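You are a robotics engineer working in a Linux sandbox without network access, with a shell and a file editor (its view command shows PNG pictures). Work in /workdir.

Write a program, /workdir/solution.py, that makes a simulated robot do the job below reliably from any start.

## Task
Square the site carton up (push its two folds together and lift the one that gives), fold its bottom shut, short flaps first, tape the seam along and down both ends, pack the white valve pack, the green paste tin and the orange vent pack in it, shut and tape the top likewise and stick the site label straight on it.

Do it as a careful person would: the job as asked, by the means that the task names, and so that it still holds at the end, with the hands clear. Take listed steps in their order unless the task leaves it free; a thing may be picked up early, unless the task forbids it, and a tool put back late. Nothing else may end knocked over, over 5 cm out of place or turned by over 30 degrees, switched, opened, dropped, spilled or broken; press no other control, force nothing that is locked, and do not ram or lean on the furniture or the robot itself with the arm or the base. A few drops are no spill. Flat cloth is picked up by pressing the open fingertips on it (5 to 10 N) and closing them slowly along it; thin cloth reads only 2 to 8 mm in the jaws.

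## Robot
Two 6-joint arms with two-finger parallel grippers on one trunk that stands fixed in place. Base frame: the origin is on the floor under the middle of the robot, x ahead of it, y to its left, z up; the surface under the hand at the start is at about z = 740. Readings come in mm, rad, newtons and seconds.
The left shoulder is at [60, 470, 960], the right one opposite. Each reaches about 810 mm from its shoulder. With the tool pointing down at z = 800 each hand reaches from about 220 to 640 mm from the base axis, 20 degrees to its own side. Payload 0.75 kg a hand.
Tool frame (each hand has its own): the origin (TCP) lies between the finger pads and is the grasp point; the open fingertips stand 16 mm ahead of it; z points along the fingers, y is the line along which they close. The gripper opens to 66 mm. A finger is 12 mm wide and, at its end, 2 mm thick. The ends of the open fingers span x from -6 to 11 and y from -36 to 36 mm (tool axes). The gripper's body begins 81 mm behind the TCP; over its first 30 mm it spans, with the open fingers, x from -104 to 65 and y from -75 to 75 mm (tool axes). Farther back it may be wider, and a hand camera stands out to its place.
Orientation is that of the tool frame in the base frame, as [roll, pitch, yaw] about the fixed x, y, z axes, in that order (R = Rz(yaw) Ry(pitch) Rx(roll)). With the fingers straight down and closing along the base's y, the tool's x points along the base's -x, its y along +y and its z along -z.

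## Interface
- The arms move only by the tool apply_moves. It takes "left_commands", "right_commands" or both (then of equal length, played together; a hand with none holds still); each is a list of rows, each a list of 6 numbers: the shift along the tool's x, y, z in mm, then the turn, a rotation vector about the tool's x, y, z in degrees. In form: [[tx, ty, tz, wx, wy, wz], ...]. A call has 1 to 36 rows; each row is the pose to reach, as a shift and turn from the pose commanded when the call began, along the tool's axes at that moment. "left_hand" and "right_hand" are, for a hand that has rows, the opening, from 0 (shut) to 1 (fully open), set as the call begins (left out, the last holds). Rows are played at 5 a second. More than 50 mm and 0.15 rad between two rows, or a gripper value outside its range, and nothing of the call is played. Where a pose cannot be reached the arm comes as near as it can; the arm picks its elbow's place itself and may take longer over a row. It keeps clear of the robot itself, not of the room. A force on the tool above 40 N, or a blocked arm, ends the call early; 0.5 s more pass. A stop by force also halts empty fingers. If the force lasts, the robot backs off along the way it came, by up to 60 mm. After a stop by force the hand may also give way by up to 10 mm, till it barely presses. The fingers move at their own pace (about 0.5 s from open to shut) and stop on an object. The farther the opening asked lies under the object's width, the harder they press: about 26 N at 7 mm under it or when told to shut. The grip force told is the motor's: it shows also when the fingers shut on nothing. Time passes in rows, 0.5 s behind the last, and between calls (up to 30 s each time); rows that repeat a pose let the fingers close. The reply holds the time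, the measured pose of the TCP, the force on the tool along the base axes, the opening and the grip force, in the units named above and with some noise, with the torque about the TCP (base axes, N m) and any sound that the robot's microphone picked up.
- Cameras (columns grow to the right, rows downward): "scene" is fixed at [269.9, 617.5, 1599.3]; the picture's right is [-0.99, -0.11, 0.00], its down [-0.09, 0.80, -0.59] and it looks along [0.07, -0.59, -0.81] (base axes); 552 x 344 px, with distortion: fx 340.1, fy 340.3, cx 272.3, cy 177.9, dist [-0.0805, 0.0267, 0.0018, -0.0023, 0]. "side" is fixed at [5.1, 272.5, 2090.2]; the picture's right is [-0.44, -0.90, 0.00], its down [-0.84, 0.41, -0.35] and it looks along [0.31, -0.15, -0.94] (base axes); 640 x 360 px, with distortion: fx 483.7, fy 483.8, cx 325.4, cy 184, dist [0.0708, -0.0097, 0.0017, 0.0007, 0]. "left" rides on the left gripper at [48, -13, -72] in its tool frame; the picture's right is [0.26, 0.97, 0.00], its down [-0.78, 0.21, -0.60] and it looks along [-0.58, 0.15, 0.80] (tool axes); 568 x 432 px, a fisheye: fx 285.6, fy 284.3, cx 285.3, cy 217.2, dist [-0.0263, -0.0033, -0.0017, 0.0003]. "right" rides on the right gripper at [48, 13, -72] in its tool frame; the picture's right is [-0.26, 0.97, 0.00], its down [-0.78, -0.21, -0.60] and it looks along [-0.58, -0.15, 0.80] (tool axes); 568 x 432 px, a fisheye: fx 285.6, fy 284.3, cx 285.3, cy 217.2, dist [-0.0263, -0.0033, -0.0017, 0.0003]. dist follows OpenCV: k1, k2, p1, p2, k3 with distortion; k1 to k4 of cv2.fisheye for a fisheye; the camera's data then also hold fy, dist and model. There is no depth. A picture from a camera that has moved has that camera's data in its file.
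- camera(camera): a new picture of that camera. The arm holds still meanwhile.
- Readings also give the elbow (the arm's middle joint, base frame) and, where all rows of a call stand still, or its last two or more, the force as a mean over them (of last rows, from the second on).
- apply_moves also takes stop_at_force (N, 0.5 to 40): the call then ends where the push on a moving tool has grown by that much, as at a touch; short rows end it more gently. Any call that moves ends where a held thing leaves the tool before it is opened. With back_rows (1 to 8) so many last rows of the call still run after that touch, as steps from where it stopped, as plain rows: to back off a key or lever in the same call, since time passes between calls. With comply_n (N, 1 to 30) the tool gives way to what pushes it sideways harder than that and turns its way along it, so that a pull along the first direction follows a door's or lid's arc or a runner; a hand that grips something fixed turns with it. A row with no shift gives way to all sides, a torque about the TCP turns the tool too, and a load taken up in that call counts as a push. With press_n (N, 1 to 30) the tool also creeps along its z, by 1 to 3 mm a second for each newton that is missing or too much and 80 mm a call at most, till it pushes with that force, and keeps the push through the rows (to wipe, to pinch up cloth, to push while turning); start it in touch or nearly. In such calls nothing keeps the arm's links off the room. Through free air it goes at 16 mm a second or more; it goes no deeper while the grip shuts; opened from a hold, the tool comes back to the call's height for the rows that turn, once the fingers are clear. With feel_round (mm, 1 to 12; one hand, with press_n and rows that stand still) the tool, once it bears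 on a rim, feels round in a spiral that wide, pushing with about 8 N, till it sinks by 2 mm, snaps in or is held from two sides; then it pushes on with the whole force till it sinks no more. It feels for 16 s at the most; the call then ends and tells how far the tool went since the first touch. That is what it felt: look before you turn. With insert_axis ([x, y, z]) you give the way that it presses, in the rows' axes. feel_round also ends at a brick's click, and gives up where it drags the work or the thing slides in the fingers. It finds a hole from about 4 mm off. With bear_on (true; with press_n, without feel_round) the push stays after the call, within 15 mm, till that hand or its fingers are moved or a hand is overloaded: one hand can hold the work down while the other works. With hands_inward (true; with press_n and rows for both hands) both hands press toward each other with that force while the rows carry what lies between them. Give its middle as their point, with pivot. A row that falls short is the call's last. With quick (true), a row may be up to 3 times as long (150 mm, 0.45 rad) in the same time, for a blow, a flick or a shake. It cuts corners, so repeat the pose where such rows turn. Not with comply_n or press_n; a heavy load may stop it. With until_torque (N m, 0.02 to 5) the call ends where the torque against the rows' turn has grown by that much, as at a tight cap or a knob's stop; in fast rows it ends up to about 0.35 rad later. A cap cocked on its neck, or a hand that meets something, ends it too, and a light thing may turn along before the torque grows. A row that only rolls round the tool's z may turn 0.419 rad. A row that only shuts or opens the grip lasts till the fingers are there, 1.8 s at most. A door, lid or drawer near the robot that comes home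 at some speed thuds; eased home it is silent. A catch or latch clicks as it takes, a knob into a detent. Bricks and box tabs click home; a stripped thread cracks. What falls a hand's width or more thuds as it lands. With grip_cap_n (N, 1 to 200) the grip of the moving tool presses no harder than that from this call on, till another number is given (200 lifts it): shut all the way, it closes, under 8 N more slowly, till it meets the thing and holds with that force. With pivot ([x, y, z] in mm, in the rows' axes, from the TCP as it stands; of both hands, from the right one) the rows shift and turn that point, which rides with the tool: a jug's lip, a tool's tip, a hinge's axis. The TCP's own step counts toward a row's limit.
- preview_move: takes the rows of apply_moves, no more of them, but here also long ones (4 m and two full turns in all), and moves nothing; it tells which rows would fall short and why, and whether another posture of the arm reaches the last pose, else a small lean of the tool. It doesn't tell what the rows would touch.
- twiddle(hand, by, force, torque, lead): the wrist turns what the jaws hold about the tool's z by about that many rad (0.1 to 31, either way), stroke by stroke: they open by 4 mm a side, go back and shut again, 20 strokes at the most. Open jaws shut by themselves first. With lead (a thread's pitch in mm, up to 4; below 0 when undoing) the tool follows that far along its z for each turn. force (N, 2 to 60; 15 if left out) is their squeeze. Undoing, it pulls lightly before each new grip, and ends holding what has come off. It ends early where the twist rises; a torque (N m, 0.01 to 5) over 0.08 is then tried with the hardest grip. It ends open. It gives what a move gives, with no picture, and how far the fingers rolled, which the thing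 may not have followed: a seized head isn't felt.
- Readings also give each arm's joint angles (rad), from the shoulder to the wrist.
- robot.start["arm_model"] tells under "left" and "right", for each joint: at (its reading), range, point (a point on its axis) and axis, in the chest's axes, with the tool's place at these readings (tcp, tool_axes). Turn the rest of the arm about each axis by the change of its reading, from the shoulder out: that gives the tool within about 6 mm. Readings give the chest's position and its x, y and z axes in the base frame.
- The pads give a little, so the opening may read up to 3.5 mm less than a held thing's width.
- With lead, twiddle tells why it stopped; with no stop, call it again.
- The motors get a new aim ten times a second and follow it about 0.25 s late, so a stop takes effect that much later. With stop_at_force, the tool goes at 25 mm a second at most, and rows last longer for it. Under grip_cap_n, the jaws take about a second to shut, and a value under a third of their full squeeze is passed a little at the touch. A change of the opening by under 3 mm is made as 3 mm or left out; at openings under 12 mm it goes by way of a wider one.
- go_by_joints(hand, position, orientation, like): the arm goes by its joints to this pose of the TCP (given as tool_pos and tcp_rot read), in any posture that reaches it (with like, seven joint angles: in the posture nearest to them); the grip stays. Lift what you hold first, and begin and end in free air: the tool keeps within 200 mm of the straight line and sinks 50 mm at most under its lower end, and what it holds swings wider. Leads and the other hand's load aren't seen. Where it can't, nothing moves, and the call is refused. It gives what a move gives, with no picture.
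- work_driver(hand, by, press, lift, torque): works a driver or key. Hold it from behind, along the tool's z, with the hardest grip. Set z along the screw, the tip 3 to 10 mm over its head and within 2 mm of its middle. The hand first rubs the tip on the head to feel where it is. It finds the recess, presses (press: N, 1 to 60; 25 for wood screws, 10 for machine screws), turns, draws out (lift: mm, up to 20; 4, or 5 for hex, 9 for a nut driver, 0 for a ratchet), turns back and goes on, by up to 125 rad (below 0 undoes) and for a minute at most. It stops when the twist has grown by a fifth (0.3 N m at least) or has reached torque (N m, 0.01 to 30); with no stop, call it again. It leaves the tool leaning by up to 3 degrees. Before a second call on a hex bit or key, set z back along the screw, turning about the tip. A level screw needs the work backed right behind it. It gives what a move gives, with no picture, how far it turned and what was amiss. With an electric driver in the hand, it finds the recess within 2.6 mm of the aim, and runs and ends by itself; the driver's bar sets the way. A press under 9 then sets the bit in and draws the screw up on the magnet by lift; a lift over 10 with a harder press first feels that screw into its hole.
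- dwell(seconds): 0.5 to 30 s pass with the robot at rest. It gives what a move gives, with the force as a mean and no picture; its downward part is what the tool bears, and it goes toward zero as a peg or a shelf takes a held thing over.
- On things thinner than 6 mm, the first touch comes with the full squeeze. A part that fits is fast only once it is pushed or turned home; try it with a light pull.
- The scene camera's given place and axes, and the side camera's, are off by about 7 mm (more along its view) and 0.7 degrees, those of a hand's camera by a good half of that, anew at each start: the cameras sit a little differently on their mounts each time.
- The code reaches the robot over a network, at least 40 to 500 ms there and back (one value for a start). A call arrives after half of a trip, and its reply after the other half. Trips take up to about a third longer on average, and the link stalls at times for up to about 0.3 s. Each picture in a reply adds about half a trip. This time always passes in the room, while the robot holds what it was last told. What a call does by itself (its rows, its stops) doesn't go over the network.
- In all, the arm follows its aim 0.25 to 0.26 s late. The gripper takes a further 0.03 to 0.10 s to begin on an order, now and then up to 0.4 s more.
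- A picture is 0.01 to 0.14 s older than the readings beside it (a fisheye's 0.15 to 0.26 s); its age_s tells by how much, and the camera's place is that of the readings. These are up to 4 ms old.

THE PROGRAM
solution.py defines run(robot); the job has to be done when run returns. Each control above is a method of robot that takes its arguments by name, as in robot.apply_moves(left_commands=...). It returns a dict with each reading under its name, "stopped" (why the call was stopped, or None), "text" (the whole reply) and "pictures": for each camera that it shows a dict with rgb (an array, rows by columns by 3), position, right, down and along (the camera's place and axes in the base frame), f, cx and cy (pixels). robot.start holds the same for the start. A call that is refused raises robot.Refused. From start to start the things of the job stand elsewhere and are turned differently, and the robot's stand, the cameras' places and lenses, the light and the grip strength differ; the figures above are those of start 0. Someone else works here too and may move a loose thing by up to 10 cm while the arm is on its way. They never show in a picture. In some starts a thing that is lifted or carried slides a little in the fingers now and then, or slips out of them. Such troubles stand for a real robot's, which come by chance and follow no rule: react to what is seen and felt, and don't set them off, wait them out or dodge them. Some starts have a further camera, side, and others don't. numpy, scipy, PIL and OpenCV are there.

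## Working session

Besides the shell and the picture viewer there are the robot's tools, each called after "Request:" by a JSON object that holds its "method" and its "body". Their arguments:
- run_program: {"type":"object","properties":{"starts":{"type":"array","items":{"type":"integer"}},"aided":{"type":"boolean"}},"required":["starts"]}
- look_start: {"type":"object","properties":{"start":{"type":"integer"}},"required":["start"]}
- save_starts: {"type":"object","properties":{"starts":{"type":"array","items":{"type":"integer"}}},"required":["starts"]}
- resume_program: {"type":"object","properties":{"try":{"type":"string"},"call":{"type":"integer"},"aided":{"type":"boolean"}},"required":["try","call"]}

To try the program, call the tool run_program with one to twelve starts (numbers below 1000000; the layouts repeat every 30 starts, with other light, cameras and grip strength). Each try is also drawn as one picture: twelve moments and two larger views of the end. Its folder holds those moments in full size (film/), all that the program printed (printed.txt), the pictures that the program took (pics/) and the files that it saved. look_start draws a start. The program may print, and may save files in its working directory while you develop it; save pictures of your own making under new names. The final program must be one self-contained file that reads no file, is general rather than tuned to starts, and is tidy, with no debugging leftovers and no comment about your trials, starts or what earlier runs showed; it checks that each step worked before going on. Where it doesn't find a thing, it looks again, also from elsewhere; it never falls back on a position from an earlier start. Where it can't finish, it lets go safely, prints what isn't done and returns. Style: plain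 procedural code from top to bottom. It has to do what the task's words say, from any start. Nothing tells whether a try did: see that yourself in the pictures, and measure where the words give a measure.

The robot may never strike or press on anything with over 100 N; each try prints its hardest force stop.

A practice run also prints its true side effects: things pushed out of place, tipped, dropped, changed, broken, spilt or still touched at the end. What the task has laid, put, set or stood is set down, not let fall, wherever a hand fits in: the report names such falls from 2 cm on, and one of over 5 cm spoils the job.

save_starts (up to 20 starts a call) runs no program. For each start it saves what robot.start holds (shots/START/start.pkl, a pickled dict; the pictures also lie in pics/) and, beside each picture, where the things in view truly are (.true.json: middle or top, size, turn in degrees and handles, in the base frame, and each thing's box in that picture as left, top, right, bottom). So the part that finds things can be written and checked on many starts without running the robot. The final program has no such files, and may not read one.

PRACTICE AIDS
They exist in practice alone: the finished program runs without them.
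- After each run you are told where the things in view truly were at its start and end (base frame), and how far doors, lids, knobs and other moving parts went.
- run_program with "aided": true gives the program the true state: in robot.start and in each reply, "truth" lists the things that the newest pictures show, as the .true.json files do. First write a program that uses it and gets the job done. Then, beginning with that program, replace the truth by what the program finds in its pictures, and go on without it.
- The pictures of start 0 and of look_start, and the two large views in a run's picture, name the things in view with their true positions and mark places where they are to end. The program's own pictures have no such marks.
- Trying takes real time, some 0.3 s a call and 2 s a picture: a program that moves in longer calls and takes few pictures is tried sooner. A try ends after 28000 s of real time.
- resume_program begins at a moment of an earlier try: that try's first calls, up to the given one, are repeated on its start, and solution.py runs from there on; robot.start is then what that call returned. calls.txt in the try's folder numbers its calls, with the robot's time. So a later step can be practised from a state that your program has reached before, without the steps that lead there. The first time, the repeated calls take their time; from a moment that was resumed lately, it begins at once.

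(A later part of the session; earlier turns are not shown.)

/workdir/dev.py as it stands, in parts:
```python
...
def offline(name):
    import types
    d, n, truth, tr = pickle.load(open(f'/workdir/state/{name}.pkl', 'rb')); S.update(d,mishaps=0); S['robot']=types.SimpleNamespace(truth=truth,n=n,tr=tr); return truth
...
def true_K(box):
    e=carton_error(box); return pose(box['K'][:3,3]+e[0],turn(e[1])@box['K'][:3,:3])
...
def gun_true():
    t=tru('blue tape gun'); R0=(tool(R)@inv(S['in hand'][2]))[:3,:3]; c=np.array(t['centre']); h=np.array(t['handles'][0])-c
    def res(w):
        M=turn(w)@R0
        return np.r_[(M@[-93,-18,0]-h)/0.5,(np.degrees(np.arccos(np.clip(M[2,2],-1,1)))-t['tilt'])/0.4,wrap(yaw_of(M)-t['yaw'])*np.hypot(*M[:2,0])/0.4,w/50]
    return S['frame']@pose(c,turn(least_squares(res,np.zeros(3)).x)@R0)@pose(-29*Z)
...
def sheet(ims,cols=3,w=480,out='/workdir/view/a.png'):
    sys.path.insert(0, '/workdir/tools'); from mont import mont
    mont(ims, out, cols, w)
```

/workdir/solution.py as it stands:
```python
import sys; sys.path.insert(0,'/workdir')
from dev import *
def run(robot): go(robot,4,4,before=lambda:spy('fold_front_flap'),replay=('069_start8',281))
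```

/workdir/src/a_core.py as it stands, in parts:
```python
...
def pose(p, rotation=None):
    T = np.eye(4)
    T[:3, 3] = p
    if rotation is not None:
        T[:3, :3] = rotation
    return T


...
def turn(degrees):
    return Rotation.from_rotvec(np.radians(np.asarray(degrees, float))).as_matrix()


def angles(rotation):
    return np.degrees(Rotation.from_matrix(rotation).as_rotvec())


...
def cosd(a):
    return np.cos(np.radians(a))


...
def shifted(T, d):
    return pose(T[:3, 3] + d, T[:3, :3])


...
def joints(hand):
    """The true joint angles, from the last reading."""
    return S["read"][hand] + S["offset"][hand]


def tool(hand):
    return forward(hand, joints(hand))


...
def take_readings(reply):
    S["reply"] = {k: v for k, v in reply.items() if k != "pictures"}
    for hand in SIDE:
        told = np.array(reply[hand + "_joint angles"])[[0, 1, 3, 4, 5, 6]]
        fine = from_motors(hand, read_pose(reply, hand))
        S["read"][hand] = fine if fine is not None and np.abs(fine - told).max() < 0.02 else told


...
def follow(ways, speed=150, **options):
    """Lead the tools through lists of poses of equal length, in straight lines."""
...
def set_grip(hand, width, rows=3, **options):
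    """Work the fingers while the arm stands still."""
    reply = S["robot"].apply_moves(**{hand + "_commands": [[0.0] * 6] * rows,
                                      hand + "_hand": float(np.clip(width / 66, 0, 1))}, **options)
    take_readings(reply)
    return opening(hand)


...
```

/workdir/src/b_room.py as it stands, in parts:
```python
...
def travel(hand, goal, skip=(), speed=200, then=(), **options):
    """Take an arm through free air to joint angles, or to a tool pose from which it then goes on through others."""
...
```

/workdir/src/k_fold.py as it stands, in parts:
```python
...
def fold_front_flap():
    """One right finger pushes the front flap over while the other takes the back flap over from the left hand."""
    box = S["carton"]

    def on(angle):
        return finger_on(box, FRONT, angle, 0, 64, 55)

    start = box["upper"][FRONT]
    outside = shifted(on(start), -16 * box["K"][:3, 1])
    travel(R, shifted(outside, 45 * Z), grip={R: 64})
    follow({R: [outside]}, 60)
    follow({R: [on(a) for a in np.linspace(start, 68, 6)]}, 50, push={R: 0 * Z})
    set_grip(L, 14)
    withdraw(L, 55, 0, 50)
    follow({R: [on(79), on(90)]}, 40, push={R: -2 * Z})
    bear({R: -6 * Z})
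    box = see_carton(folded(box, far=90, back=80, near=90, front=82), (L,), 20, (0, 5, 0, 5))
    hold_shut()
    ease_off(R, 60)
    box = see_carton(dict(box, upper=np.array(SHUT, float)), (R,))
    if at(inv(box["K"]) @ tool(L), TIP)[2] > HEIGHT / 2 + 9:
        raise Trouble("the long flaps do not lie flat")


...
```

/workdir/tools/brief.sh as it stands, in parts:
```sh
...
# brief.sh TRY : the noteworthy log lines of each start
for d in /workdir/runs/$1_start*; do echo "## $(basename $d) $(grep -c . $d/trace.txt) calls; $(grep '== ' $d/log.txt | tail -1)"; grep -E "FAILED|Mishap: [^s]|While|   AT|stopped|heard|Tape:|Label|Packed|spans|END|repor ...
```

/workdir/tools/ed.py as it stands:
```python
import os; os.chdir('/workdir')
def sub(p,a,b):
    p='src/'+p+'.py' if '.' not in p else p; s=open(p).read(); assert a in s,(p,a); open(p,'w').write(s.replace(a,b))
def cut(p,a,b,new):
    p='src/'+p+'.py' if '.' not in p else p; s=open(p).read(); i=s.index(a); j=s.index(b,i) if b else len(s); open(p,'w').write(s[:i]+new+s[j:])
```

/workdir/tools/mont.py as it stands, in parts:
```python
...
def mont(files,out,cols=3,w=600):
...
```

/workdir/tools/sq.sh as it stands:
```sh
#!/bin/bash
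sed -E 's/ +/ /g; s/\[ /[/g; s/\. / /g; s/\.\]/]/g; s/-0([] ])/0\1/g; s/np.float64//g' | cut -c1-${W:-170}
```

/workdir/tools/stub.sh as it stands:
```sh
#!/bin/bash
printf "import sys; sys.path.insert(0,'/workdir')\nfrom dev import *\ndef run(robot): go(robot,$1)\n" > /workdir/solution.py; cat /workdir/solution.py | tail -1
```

```bash
cd /workdir && cat > /tmp/e.py <<'E'
import sys; sys.path.insert(0,'/workdir/tools')
from ed import *
cut('k_fold','    start = box["upper"][FRONT]\n','    set_grip(L, 14)\n','''    start, inward = box["upper"][FRONT], box["K"][:3, 1]
    outside = shifted(on(start), -16 * inward)
    travel(R, shifted(outside, 45 * Z), grip={R: 64})
    follow({R: [outside]}, 60)
    rest, newtons = tool(L), 2.5
    for angle in np.interp((0.15, 0.3, 0.5, 0.7, 0.85), (0, 1), (start, 68)):
        push = newtons * cosd(angle) * inward
        follow({R: [shifted(on(angle), 2 * push)]}, 50, push={R: push, L: -push})
        newtons = np.clip(newtons + (tool(L) - rest)[:3, 3] @ inward / 6, 0, 7)
    follow({R: [shifted(on(68), 5 * inward)]}, 50, push={R: -2 * Z, L: 0 * Z})
''')
E
python3 /tmp/e.py; cat solution.py | tail -1
```

```text
def run(robot): go(robot,4,4,before=lambda:spy('fold_front_flap'),replay=('069_start8',281))
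```

Request:
{"method": "resume_program", "body": {"try": "069_start8", "call": 281, "aided": true}}

```text
start 8: the program ran to its end; ended at 635 s after 38 calls; force stops 0; side effects: site carton back bottom is still touched; site carton front bottom is still touched; picture: runs/071_start8/film.png
truly, at the start (base frame, mm): white valve pack middle [437.0, 188.0, 759.0], turned 77.0 degrees; site carton inside top [492.0, -154.0, 818.0], turned -95.0 degrees; green paste tin middle [501.0, 67.0, 758.0], turned -51.0 degrees; orange vent pack middle [617.0, 264.0, 756.0], turned -139.0 degrees; site label middle [630.0, 100.0, 815.0], turned -90.0 degrees; site carton front bottom flap middle [448.0, -150.0, 742.0], turned to 0.0 degrees (shut 90.0, open 0.0); site carton left bottom flap middle [455.0, -115.0, 748.0], turned to 0.0 degrees (shut 90.0, open 0.0); site carton back bottom flap middle [436.0, -299.0, 751.0], turned to 0.0 degrees (shut 90.0, open 0.0); site carton left wall middle [540.0, -122.0, 748.0], turned to 2.0 degrees (shut 90.0, open 0.0); site carton back wall middle [525.0, -307.0, 751.0], turned to 178.0 degrees (shut 90.0, open 0.0); site carton left top flap middle [624.0, -129.0, 748.0], turned to 0.0 degrees (shut 90.0, open 0.0); site carton front top flap middle [625.0, -165.0, 742.0], turned to 0.0 degrees (shut 90.0, open 0.0); site carton back top flap middle [613.0, -314.0, 751.0], turned to 0.0 degrees (shut 90.0, open 0.0); label feeder middle [656.0, 100.0, 777.0], turned -90.0 degrees; blue tape gun middle [519.0, -531.0, 769.0], turned 10.0 degrees
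truly, at the end (base frame, mm): site carton middle [430.0, -239.0, 866.0], turned -30.0 degrees; white valve pack middle [436.0, 185.0, 759.0], turned 2.0 degrees; site carton inside top [468.0, -173.0, 911.0], turned -30.0 degrees; green paste tin middle [516.0, 265.0, 758.0], turned -73.0 degrees; orange vent pack middle [617.0, 264.0, 756.0], turned -139.0 degrees; site label middle [630.0, 100.0, 815.0], turned -90.0 degrees; site carton left bottom flap middle [405.0, -135.0, 913.0], turned to 90.0 degrees (shut 90.0, open 0.0); site carton left wall middle [371.0, -116.0, 866.0], turned to 90.3 degrees (shut 90.0, open 0.0); site carton back bottom flap middle [487.0, -139.0, 917.0], turned to 90.3 degrees (shut 90.0, open 0.0); site carton front bottom flap middle [449.0, -206.0, 917.0], turned to 90.3 degrees (shut 90.0, open 0.0); site carton back wall middle [506.0, -106.0, 866.0], turned to 89.7 degrees (shut 90.0, open 0.0); site carton left top flap middle [372.0, -116.0, 781.0], turned to 0.1 degrees (shut 90.0, open 0.0); site carton right bottom flap middle [532.0, -210.0, 913.0], turned to 90.0 degrees (shut 90.0, open 0.0); site carton back top flap middle [507.0, -105.0, 778.0], turned to -1.2 degrees (shut 90.0, open 0.0); site carton front top flap middle [431.0, -237.0, 778.0], turned to 3.5 degrees (shut 90.0, open 0.0); site carton right wall middle [565.0, -229.0, 866.0], turned to 90.3 degrees (shut 90.0, open 0.0)
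truly, parts that move: site carton front bottom flap turns from 90 (shut) to 0 (open) degrees: 0 at the start, -1.4 to 90.3 on the way, 90.3 at the end; site carton left bottom flap turns from 90 (shut) to 0 (open) degrees: 0 at the start, 0 to 90 on the way, 90 at the end; site carton back bottom flap turns from 90 (shut) to 0 (open) degrees: 0 at the start, 0 to 90.3 on the way, 90.3 at the end; site carton left wall turns from 90 (shut) to 0 (open) degrees: 2 at the start, 2 to 90.3 on the way, 90.3 at the end; site carton back wall turns from 90 (shut) to 0 (open) degrees: 178 at the start, 89.7 to 178 on the way, 89.7 at the end; site carton left top flap turns from 90 (shut) to 0 (open) degrees: 0 at the start, 0 to 0.1 on the way, 0.1 at the end; site carton front top flap turns from 90 (shut) to 0 (open) degrees: 0 at the start, -0.5 to 4.4 on the way, 3.5 at the end; site carton back top flap turns from 90 (shut) to 0 (open) degrees: 0 at the start, -2 to 2.9 on the way, -1.2 at the end
```

```bash
cd /workdir && tail -16 runs/071_start8/log.txt | W=260 tools/sq.sh; tools/stub.sh "5,5,before=lambda:spy('roll')"; python3 - <<'E'
import pickle
for n in (0,5,7):
  for k in (3,4,5): print(n,k,pickle.load(open(f'/workdir/state/s{n}_{k}.pkl','rb'))[1::2])
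E
```

```text
 241 fold_short share 0.88 K [452 -175 866] -32 err [0.9 -1 0.4] [0 0.1 0.2] upper [1 1 70 -3] true [0 1 71 -1] shear -2/-3
 260 fold_short share 0.88 K [458 -181 866] -35 err [0.8 -0.9 0.3] [0 0 -0.1] upper [70 0 70 -4] true [70 0 71 -1] shear -2/-3
 281 fold_back_flap share 0.81 K [466 -179 867] -34 err [2.7 0 -0.2] [-0.1 -0.1 -0.6] upper [88 63 87 -3] true [88 63 88 -1] shear 0/-1
 284 fold_front_flap:70 R lag[0 0 0] F[2 1 3] w66.0 K[3 0 0][0 0 -1] up[88 64 88 -1] sh-1
 286 fold_front_flap:74 R lag[-1.8 -1.8 -1.1] F[-11 -8 -3] w66.0 K[3 -1 0][0 0 0] up[88 64 88 8] sh-1
 288 fold_front_flap:74 R lag[0.2 -4.5 0.8] F[-12 -10 -1] w66.0 K[7 2 0][0 0 1] up[89 64 87 11] sh-2
 290 fold_front_flap:74 R lag[0.6 -5.3 3.5] F[-12 -10 2] w66.0 K[9 5 0][0 0 2] up[89 65 87 20] sh-2
 292 fold_front_flap:74 R lag[0.9 -3.9 6.2] F[-10 -9 4] w66.0 K[9 5 0][0 0 2] up[89 65 88 34] sh-2
 294 fold_front_flap:74 R lag[1.1 -2.3 6.6] F[-9 -7 5] w66.0 K[9 5 0][0 0 2] up[89 65 88 46] sh-2
 296 fold_front_flap:76 R lag[1.5 -1.2 3.9] F[-11 -7 3] w66.0 K[9 5 0][0 0 2] up[89 65 89 60] sh-2
 300 fold_front_flap:79 R lag[2 2.3 14 ] F[4 2 16] w65.4 K[5 6 0][0 0 4] up[89 68 89 74] sh0
 302 fold_front_flap:80 R lag[1.9 2.5 9.2] F[2 2 14] w65.1 K[4 5 0][0 0 4] up[89 73 89 79] sh0
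 308 fold_front_flap share 0.90 K [470 -173 867] -30 err [1 -1.3 0 ] [0 0 0.1] upper [90 76 90 82] true [89 75 89 80] shear 0/0
 319 fold_front_flap share 0.81 K [468 -177 867] -31 err [1.3 0.3 -0.1] [0 0 0.1] upper [90 90 90 90] true [90 90 90 90] shear 0/0
 319 CHECKPOINT s8_5 071_start8 319
 319 END t=634
def run(robot): go(robot,5,5,before=lambda:spy('roll'))
0 3 (205, '069_start0')
0 4 (220, '069_start0')
0 5 (297, '069_start0')
5 3 (170, '069_start5')
5 4 (242, '069_start5')
5 5 (322, '069_start5')
7 3 (190, '069_start7')
7 4 (208, '069_start7')
7 5 (287, '069_start7')
```

Request:
{"method": "resume_program", "body": {"try": "069_start0", "call": 297, "aided": true}}

```text
start 0: the program ran to its end; ended at 768 s after 110 calls; force stops 0; side effects: none; picture: runs/072_start0/film.png
truly, at the start (base frame, mm): site carton middle [462.0, -67.0, 742.0], turned -129.0 degrees; white valve pack middle [324.0, 153.0, 759.0], turned -93.0 degrees; site carton inside top [428.0, -39.0, 818.0], turned -129.0 degrees; green paste tin middle [417.0, 369.0, 758.0], turned 136.0 degrees; orange vent pack middle [303.0, 369.0, 756.0], turned 7.0 degrees; site label middle [481.0, 210.0, 815.0], turned -122.0 degrees; site carton back bottom flap middle [299.0, -127.0, 751.0], turned to 0.0 degrees (shut 90.0, open 0.0); site carton back wall middle [368.0, -184.0, 751.0], turned to 178.0 degrees (shut 90.0, open 0.0); site carton front bottom flap middle [393.0, -11.0, 742.0], turned to 0.0 degrees (shut 90.0, open 0.0); site carton left bottom flap middle [419.0, 14.0, 748.0], turned to 0.0 degrees (shut 90.0, open 0.0); site carton left wall middle [484.0, -40.0, 748.0], turned to 2.0 degrees (shut 90.0, open 0.0); site carton back top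 flap middle [436.0, -240.0, 751.0], turned to 0.0 degrees (shut 90.0, open 0.0); label feeder middle [503.0, 196.0, 777.0], turned -122.0 degrees; site carton front top flap middle [531.0, -123.0, 742.0], turned to 0.0 degrees (shut 90.0, open 0.0); site carton left top flap middle [550.0, -94.0, 748.0], turned to 0.0 degrees (shut 90.0, open 0.0); blue tape gun middle [409.0, -432.0, 769.0], turned 14.0 degrees
truly, at the end (base frame, mm): site carton middle [370.0, -200.0, 866.0], turned -31.0 degrees; white valve pack middle [321.0, 239.0, 759.0], turned -170.0 degrees; site carton inside top [410.0, -134.0, 911.0], turned -31.0 degrees; green paste tin middle [417.0, 369.0, 758.0], turned 136.0 degrees; orange vent pack middle [303.0, 369.0, 756.0], turned 7.0 degrees; site label middle [481.0, 210.0, 815.0], turned -122.0 degrees; site carton right bottom flap middle [473.0, -172.0, 913.0], turned to 90.0 degrees (shut 90.0, open 0.0); site carton left bottom flap middle [347.0, -96.0, 913.0], turned to 90.0 degrees (shut 90.0, open 0.0); site carton left wall middle [314.0, -76.0, 866.0], turned to 89.8 degrees (shut 90.0, open 0.0); site carton right wall middle [506.0, -191.0, 866.0], turned to 89.8 degrees (shut 90.0, open 0.0); site carton front bottom flap middle [390.0, -167.0, 917.0], turned to 90.2 degrees (shut 90.0, open 0.0); site carton back bottom flap middle [430.0, -101.0, 917.0], turned to 90.3 degrees (shut 90.0, open 0.0); site carton left top flap middle [314.0, -76.0, 782.0], turned to -0.0 degrees (shut 90.0, open 0.0); site carton right top flap middle [506.0, -192.0, 782.0], turned to 0.0 degrees (shut 90.0, open 0.0); carton leaflet middle [729.0, -212.0, 873.0], turned -102.0 degrees; site carton back wall middle [450.0, -68.0, 866.0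], turned to 90.2 degrees (shut 90.0, open 0.0)
truly, parts that move: site carton back bottom flap turns from 90 (shut) to 0 (open) degrees: 0 at the start, -0.9 to 90.3 on the way, 90.3 at the end; site carton back wall turns from 90 (shut) to 0 (open) degrees: 178 at the start, 45 to 178 on the way, 90.2 at the end; site carton front bottom flap turns from 90 (shut) to 0 (open) degrees: 0 at the start, -2 to 90.3 on the way, 90.2 at the end; site carton left bottom flap turns from 90 (shut) to 0 (open) degrees: 0 at the start, 0 to 137.4 on the way, 90 at the end; site carton left wall turns from 90 (shut) to 0 (open) degrees: 2 at the start, 2 to 135 on the way, 89.8 at the end; site carton back top flap turns from 90 (shut) to 0 (open) degrees: 0 at the start, 0 to 3.2 on the way, 0.7 at the end; site carton front top flap turns from 90 (shut) to 0 (open) degrees: 0 at the start, -1.1 to 2.9 on the way, 0.5 at the end; site carton left top flap turns from 90 (shut) to 0 (open) degrees: 0 at the start, 0 to 0 on the way, -0 at the end
```

```bash
cd /workdir && cat runs/072_start0/log.txt | sed -E 's/ w21.[0-9]//; s/up\[[^]]*\]//' | W=170 tools/sq.sh | tail -42
```

```text
 297 == 5 tape the bottom t=585
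 300 take_gun tape gun True [448 -546] 5 err [0.3 -1.2] -0.3
 303 take_gun tape gun True [448 -547] 4 err [0.5 0.3] -0.2
 316 held gun True off grip [-2.1 -0.1 -0.3 -0.2 -6.5 -0.1] roller err [-1 0.4 3.5]
 319 roll:142 R lag[1.6 0.2 -8.8] F[16 4 -2] K[1 1 0][0 0 0] sh0 roller[139.2 -4.3 -17.9] pitch 93 yaw -1 seam[0 0]
 321 roll:146 R lag[0 0 0] F[12 3 -4] K[1 1 0][0 0 0] sh0 roller[139.3 -4.2 -17.6] pitch 93 yaw -1 seam[0 0]
 323 roll:146 R lag[0 0 0] F[4 1 -8] K[1 1 0][0 0 0] sh0 roller[137.6 -4.8 -7.7] pitch 93 yaw -1 seam[0 0]
 325 roll:142 R lag[1 -0.1 -0.1] F[16 4 -2] K[1 1 0][0 0 0] sh0 roller[127.9 -3.4 -9 ] pitch 93 yaw 0 seam[0 0]
 327 roll:142 R lag[-1 2.5 7.4] F[-2 -5 -7] w23.3 K[1 1 1][0 0 0] sh0 roller[125 0.2 -4.6] pitch 92 yaw 0 seam[0 0]
 329 roll:142 R lag[-5 6.8 6.9] F[-6 -5 -8] w23.4 K[1 1 1][0 0 0] sh0 roller[126.9 -3.7 -4.4] pitch 92 yaw 0 seam[8 0]
 331 roll:142 R lag[-5.4 7.6 4.1] F[-6 -5 -9] w23.3 K[1 1 1][0 0 0] sh0 roller[126.1 -6.6 22.7] pitch 92 yaw 0 seam[8 0]
 333 roll:142 R lag[-6.8 8.3 10.4] F[-6 -5 -5] w23.3 K[1 1 0][0 0 0] sh0 roller[116.9 -7.7 59.3] pitch 94 yaw 0 seam[8 0]
 335 roll:142 R lag[-0.4 0.6 -0.2] F[12 4 0] K[1 1 0][0 0 0] sh0 roller[127.8 -7.9 49.5] pitch 92 yaw -2 seam[0 0]
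 337 roll:142 R lag[1.5 1.3 -0.6] F[4 0 -8] K[1 1 0][0 0 0] sh0 roller[127.6 -4.6 71.3] pitch 88 yaw -2 seam[0 0]
 339 roll:142 R lag[0.9 0 0.2] F[14 6 1] K[1 1 0][0 0 0] sh0 roller[105.1 -8 72.3] pitch 85 yaw -2 seam[0 0]
 341 roll:142 R lag[2.3 -0.8 -1.6] F[9 3 10] K[1 1 0][0 0 0] sh0 roller[103.5 -11.4 65.5] pitch 86 yaw -3 seam[0 0]
 343 roll:142 R lag[1.2 -0.4 0.2] F[10 5 8] K[1 1 0][0 0 0] sh0 roller[104.7 -12.5 65.3] pitch 85 yaw -3 seam[0 -1.6]
 345 roll:142 R lag[0 -2.3 -0.1] F[10 4 6] K[1 1 0][0 0 0] sh0 roller[84.3 -14.9 65.3] pitch 82 yaw -3 seam[0 -1.5]
 347 roll:142 R lag[-0.2 -2.4 0.2] F[8 7 4] K[1 1 0][0 0 0] sh0 roller[47.1 -13.7 65.3] pitch 73 yaw -3 seam[0 -1.6]
 349 roll:142 R lag[-0.4 -2.8 0 ] F[5 6 2] K[1 1 0][0 0 0] sh0 roller[12 -14 64.7] pitch 62 yaw -3 seam[0 -1.2]
 359 roll:142 R lag[0.5 -3.1 -2 ] F[0 -5 0] K[1 1 0][0 0 0] sh0 roller[-23.7 -12.2 65.5] pitch 55 yaw -3 seam[0 -0.4]
 361 roll:142 R lag[0.1 -2.2 -0.6] F[1 -6 -1] K[1 1 0][0 0 0] sh0 roller[-68.3 -6.6 65.2] pitch 50 yaw -2 seam[0 0]
 363 roll:142 R lag[0.3 -2.8 1.2] F[1 -8 0] w22.0 K[1 1 0][0 0 0] sh0 roller[-110.8 -5.1 64.4] pitch 33 yaw -1 seam[0 1.1]
 365 roll:142 R lag[-2.1 -1.6 1.4] F[1 -2 -3] K[1 1 0][0 0 0] sh0 roller[-114.2 -4.9 70.6] pitch 34 yaw 0 seam[0 6.9]
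 367 roll:142 R lag[-1.8 -2.7 1.1] F[1 -9 -6] K[1 1 0][0 0 0] sh0 roller[-135 -7.6 71.5] pitch 31 yaw -1 seam[0 6.9]
 369 roll:142 R lag[-1.4 -2.6 1.6] F[0 1 -1] K[1 1 0][0 0 0] sh0 roller[-134 -6.3 49.7] pitch 31 yaw 0 seam[0 6.9]
 371 roll:146 R lag[0 0 0] F[-1 1 0] K[1 1 0][0 0 0] sh0 roller[-134 -6.3 49.7] pitch 31 yaw 0 seam[0 6.9]
 373 roll:146 R lag[0 0 0] F[2 -9 -4] K[1 1 0][0 0 0] sh0 roller[-134.9 -7.3 48.5] pitch 31 yaw -2 seam[0 6.9]
 375 roll:142 R lag[7.3 -3.1 -0.2] F[-4 0 -1] w22.6 K[1 1 0][0 0 0] sh0 roller[-127 -5.6 42.3] pitch 33 yaw -1 seam[0 6.9]
 377 roll:142 R lag[2.5 -0.4 -3.4] F[-8 14 -5] w23.0 K[1 1 0][0 0 0] sh0 roller[-126.2 -4.8 35.6] pitch 34 yaw -1 seam[7.5 6.9]
 379 roll:142 R lag[4.3 -2.1 1.4] F[-6 4 0] w23.0 K[1 1 0][0 0 0] sh0 roller[-126.1 -3 11.6] pitch 34 yaw -1 seam[8 6.9]
 381 roll:142 R lag[4.1 -2.6 1.8] F[-6 4 0] w23.0 K[1 1 0][0 0 0] sh0 roller[-126.2 -1.4 -20.5] pitch 34 yaw -1 seam[8 6.9]
 383 roll:142 R lag[0.4 -1.4 -3.2] F[-2 10 -8] w22.9 K[1 1 0][0 0 0] sh0 roller[-132.1 -3.8 -26.6] pitch 34 yaw -1 seam[8 6.9]
 385 roll:142 R lag[0.4 -1.9 0.6] F[4 -10 -3] w22.9 K[1 1 0][0 0 0] sh0 roller[-162.5 -3.9 -15.5] pitch 35 yaw -1 seam[8 6.9]
 390 [['heard: snap'] lay_gun/travel ]
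 395 held gun True off grip [-6.1 0 -0.3 -0.2 -5.8 0.1] roller err [-0.6 -3.8 3.6]
 407 Tape: 227 mm along the seam, and down the ends 66 mm and 62 mm
 407 CHECKPOINT s0_6 072_start0 407
 407 END t=767
```

```bash
cd /workdir && cat > /tmp/t.py <<'E'
import sys; sys.path.insert(0,'/workdir')
from dev import *
import dev
offline('s0_6'); tr='072_start0'
taken=GUN_GRIP.copy(); d=np.array([-2.1,-.1,-.3,-.2,-6.5,-.1]); taken=pose(taken[:3,3]+d[:3],turn(d[3:])@taken[:3,:3]); S['in hand']=(R,'tape gun',taken)
for n in range(319,386,2):
    k,r=pickle.load(open(f'runs/{tr}/replies/{n}.pkl','rb'))
    if k!='camera': continue
    for t in r['truth']: S['robot'].truth[t['name']]=dict(t,call=n)
    S['robot'].n=n
    take_readings(pickle.load(open(f'runs/{tr}/replies/{n-1}.pkl','rb'))[1])
    K=true_K(S['carton']); G=inv(K)@gun_true(); M=inv(K)@tool(R)@inv(taken)
    print(n,at(G,ROLLER),at(M,ROLLER),'handle y',at(G,taken[:3,3])[1].round(1),at(M,taken[:3,3])[1].round(1),'rot',angles(M[:3,:3].T@G[:3,:3]),np.degrees(joints(R)).round())
E
python3 /tmp/t.py | tools/sq.sh
```

```text
319 [139.3 -3.9 -17.9] [140.2 -1.2 -21 ] handle y 5.9 5.8 rot [-1.1 -0.6 -0.4] [18 21 71 29 61 -49]
321 [139.3 -3.9 -17.9] [140.3 -1.3 -21 ] handle y 5.9 5.8 rot [-1 -0.6 -0.4] [18 21 71 29 61 -49]
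323 [137.6 -4.4 -8 ] [139.3 -2.2 -11.5] handle y 4.7 4.5 rot [-0.4 -0.6 -0.6] [18 20 70 29 63 -48]
325 [127.8 -3 -9.3] [130.2 -1.1 -12.8] handle y 5.4 5.1 rot [-2 -0.3 -0.8] [19 19 73 29 61 -48]
327 [124.9 0.4 -4.7] [106.6 1.4 -1.5] handle y 7.4 6.8 rot [0.3 -0.8 5.5] [17 21 69 34 67 -50]
329 [126.9 -3.6 -4.5] [106.2 0.6 -1.1] handle y 6.9 6.8 rot [-3.5 -1.2 6.1] [17 21 68 35 68 -50]
331 [126 -6.5 22.6] [106.2 -2.2 25.9] handle y 4.2 4.7 rot [-2.9 -1.2 5.9] [17 21 63 34 73 -48]
333 [116.9 -7.4 59 ] [98.1 -3.1 62.8] handle y 0.7 1.0 rot [-1.4 -1.2 5.7] [16 22 56 33 78 -42]
335 [127.9 -7.5 49.2] [127.1 -1.3 47.5] handle y 5.8 4.9 rot [1 -2.2 0.2] [19 19 60 26 71 -42]
337 [127.6 -4.2 71 ] [127.9 1.5 69.2] handle y 7.4 6.6 rot [2.2 -2.2 0 ] [21 17 60 22 71 -40]
339 [105.1 -7.6 72 ] [104.8 -0.3 70.1] handle y 5.4 5.1 rot [0.1 -2.2 0.1] [26 11 67 18 66 -37]
341 [103.6 -11 65.3] [107 -1.3 63.1] handle y 5.2 4.7 rot [-0.6 -2.8 -0.6] [26 11 69 18 65 -37]
343 [104.8 -12.1 65 ] [106.6 -1.4 63.2] handle y 4.7 4.1 rot [-1.6 -3 -0.4] [26 11 69 18 64 -38]
345 [84.4 -14.6 65.1] [86.1 -4.1 63.2] handle y 1.9 1.6 rot [-0.6 -3 -0.3] [31 6 76 13 60 -34]
347 [47.1 -13.6 65.2] [51.2 -3.5 63.5] handle y 2.9 2.3 rot [-0.7 -2.9 -0.7] [45 -1 87 -6 52 -20]
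349 [12.1 -13.9 64.6] [14.6 -3.1 63.9] handle y 2.7 2.8 rot [-0.5 -2.9 -0.5] [60 -3 93 -29 52 1]
359 [-23.7 -12.3 65.4] [-22.7 -2.6 63.4] handle y 3.9 4.7 rot [-0.3 -2.5 0.2] [72 -1 94 -42 57 13]
361 [-68.3 -6.8 65.2] [-66.6 1.2 63.5] handle y 6.3 7.1 rot [-0.4 -2 0 ] [82 4 92 -52 64 23]
363 [-110.8 -5.4 64.5] [-111.5 1.4 59.9] handle y 5.6 7.4 rot [0.8 -1.6 1.6] [96 17 87 -65 78 32]
365 [-114.2 -5.2 70.8] [-111.2 0 73.2] handle y 1.2 2.5 rot [-0.2 -1.1 -1 ] [98 17 86 -68 80 34]
367 [-135 -8 71.7] [-131.2 -2.1 74.1] handle y 0.3 1.7 rot [0.5 -1.4 -1 ] [101 22 82 -69 84 33]
369 [-134 -6.6 49.8] [-130.4 -0.9 53.3] handle y 0.2 2.0 rot [-0.1 -1.1 -1.2] [101 23 85 -70 83 37]
371 [-134 -6.6 49.8] [-130.3 -0.8 53.3] handle y 0.2 2.0 rot [-0.1 -1.1 -1.2] [101 23 85 -70 83 37]
373 [-134.9 -7.6 48.7] [-130.9 -1.2 51.6] handle y 3.8 5.3 rot [-0.4 -1.4 -1.2] [100 23 84 -69 83 35]
375 [-127 -5.9 42.5] [-113.8 -3.5 57.2] handle y 5.1 6.1 rot [-1.3 -0.2 -5.6] [99 24 85 -71 83 35]
377 [-126.3 -5.1 35.8] [-112 -2 53.5] handle y 5.8 6.9 rot [-1.2 -0.4 -6.6] [99 23 85 -71 83 36]
379 [-126.2 -3.2 11.8] [-111.5 -1.5 28.9] handle y 5.7 7.1 rot [-1.1 -0.1 -6.5] [99 25 88 -72 82 40]
381 [-126.5 -1.7 -20.4] [-111.8 0.3 -2.1] handle y 6.2 7.3 rot [-0.2 -0.4 -6.8] [99 28 90 -73 80 45]
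383 [-132.4 -4.1 -26.4] [-117.1 -0.9 -9.1] handle y 5.0 6.6 rot [-0.8 -0.3 -6.7] [99 28 90 -72 79 44]
385 [-162.7 -4.2 -15.2] [-147.4 -0.7 3 ] handle y 4.8 6.2 rot [-0.5 -0.5 -7 ] [102 30 84 -70 83 41]
```

```bash
cd /workdir && ls runs/072_start0/pics | grep -v scene | grep png | tail -4; python3 - <<'E'
import cv2,glob,sys
sys.path.insert(0,'/workdir/tools'); from mont import mont
f=sorted(g for g in glob.glob('/workdir/runs/072_start0/pics/*.png') if 'scene' not in g)[-2:]
mont([cv2.rotate(cv2.imread(g),cv2.ROTATE_180) for g in f],'/workdir/view/a.png',2,560)
E
```

```text
357_right.png
436_right.png
445_left.png
449_right.png
```

View /workdir/view/a.png

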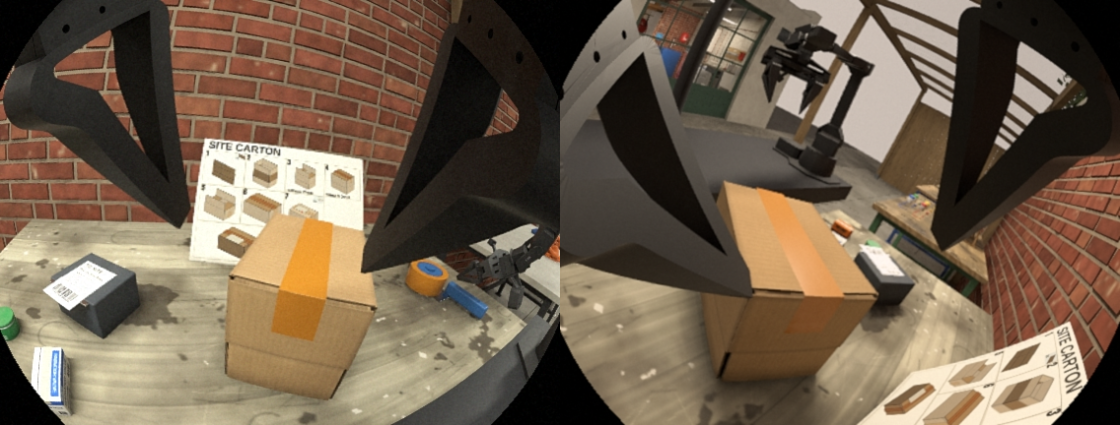

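```bash
cd /workdir; grep -l "held thing left" runs/*/log.txt | while read f; do echo $f; grep "held thing left" $f | sed -E 's/stopped: stopped in //' | cut -c1-150 | head -3; done | tail -40
```

```text
runs/063_start2/log.txt
  89   [row 14 (left hand): the held thing left the tool; the commanded pose is now the move_good/travel ]
  89 Mishap: stopped in row 14 (left hand): the held thing left the tool; the commanded pose is now the measured one
 368   [row 5 (right hand): the held thing left the tool; the commanded pose is now the attempt/turn_over ]
runs/064_start2/log.txt
 370   [row 7 (left hand): the held thing left the tool; the commanded pose is now the  turn_over ]
runs/065_start2/log.txt
 372   [row 6 (right hand): the held thing left the tool; the commanded pose is now the turn_over ]
 372 FAILED Trouble('stopped in row 6 (right hand): the held thing left the tool; the commanded pose is now the measured one') play:289 < follow:329 <
runs/066_start2/log.txt
 372   [row 6 (right hand): the held thing left the tool; the commanded pose is now the turn_over ]
 372 FAILED Trouble('stopped in row 6 (right hand): the held thing left the tool; the commanded pose is now the measured one') play:289 < follow:329 <
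runs/068_start3/log.txt
 187   [row 14 (right hand): the held thing left the tool; the commanded pose is now th square_up/fold_over ]
runs/069_start5/log.txt
 210   [row 15 (right hand): the held thing left the tool; the commanded pose is now th stand_up/carry_carton ]
```

```bash
cd /workdir && grep -A9 "^  89 " runs/063_start2/log.txt | W=150 tools/sq.sh | tail -10; echo; grep -h " False " runs/*/log.txt | W=120 tools/sq.sh | sort -u | head; echo; grep -A30 "== 3" runs/069_start5/log.txt | W=190 tools/sq.sh | head -12
```

```text
 89 AT travel:152 < move_good:95 < make_room:109 < prepare_squaring:46 < attempt:60
 94 While letting go: the paste tin has slipped out of the fingers
 94 AT travel:152 < move_good:95 < make_room:109 < prepare_squaring:46 < attempt:60
 106 prepare_squaring flat carton True [470 -257] -63 err [-1.2 1.7] -1.3
 112 make_room paste tin True [426 210] 0 err [-2.5 -0.3] 44.6
 115 take_gun tape gun True [463 -561] 28 err [0.1 -1.7] 0.9
 118 take_gun tape gun True [463 -560] 29 err [-0.5 -2.3] 0.0
 127 held gun True off grip [-4.3 0.4 -1 -0.7 -6.1 -1.7] roller err [-5 -7.7 3.2]
 136 drag_flat flat carton True [472 -256] -64 err [-3.4 0.9] -0.4
 149 prepare_squaring flat carton True [459 -318] -64 err [-0.6 1.4] -1.2

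 129 open_fold flat carton False [409 -212] -94 err [-0.1 -22.1] 0.2
 131 open_fold flat carton False [443 -223] -85 err [-6.1 31.2] -1.0
 133 open_fold flat carton False [450 -323] -71 err [5.7 -17.4] -0.9
 140 open_fold flat carton False [409 -212] -94 err [-0.1 -22.1] 0.2
 142 open_fold flat carton False [443 -223] -85 err [-6.1 31.2] -1.0
 144 open_fold flat carton False [450 -323] -71 err [5.7 -17.4] -0.9
 151 open_fold flat carton False [409 -212] -94 err [-0.1 -22.1] 0.2
 153 open_fold flat carton False [443 -223] -85 err [-6.1 31.2] -1.0
 155 open_fold flat carton False [450 -323] -71 err [5.7 -17.4] -0.9
 159 open_fold flat carton False [445 -90] -89 err [-27.4 39.3] -0.5

 170 == 3 stand it up t=349
 178 [stopped: stopped in row 11 (right hand): the force on the tool passed its limit at 40 N (the readin stand_up/carry_carton ]
 178 Mishap: stopped in row 11 (right hand): the force on the tool passed its limit at 40 N (the readings are from after the stop); the commanded pose is now the measured one
 178 AT carry_carton:167 < stand_up:152 < attempt:63
 203 stand_up share 0.93 K [356 -228 820] -56 err [1.8 -1.5 -1.4] [0 0.1 0.6] upper [-11 -13 1 -1] true [0 -13 -1 1] shear 0/0
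 207 [["right hand out of reach, approached as far as the arm can: row 12 (row 12: the arm would meet the robot's body; short by 10.0 mm and 0.035 rad)"] stand_up/carry_carton ]
 210 [stopped: stopped in row 15 (right hand): the held thing left the tool; the commanded pose is now th stand_up/carry_carton ]
 220 stand_up share 0.81 K [499 -92 821] -53 err [1.5 -0.8 -1.8] [0 0 0.3] upper [-1 -13 0 -7] true [0 -13 -1 1] shear 1/1
 229 [stopped: stopped in row 5 (right hand): the force on the tool passed its limit at 40 N (the reading stand_up/carry_carton ]
 229 Mishap: stopped in row 5 (right hand): the force on the tool passed its limit at 40 N (the readings are from after the stop); the commanded pose is now the measured one
 229 AT carry_carton:167 < stand_up:152 < attempt:63
 242 stand_up share 0.90 K [426 -103 866] -33 err [1.9 -0.7 -0.1] [0 0.1 0.1] upper [0 -10 1 2] true [0 -9 -1 1] shear -1/-2
```

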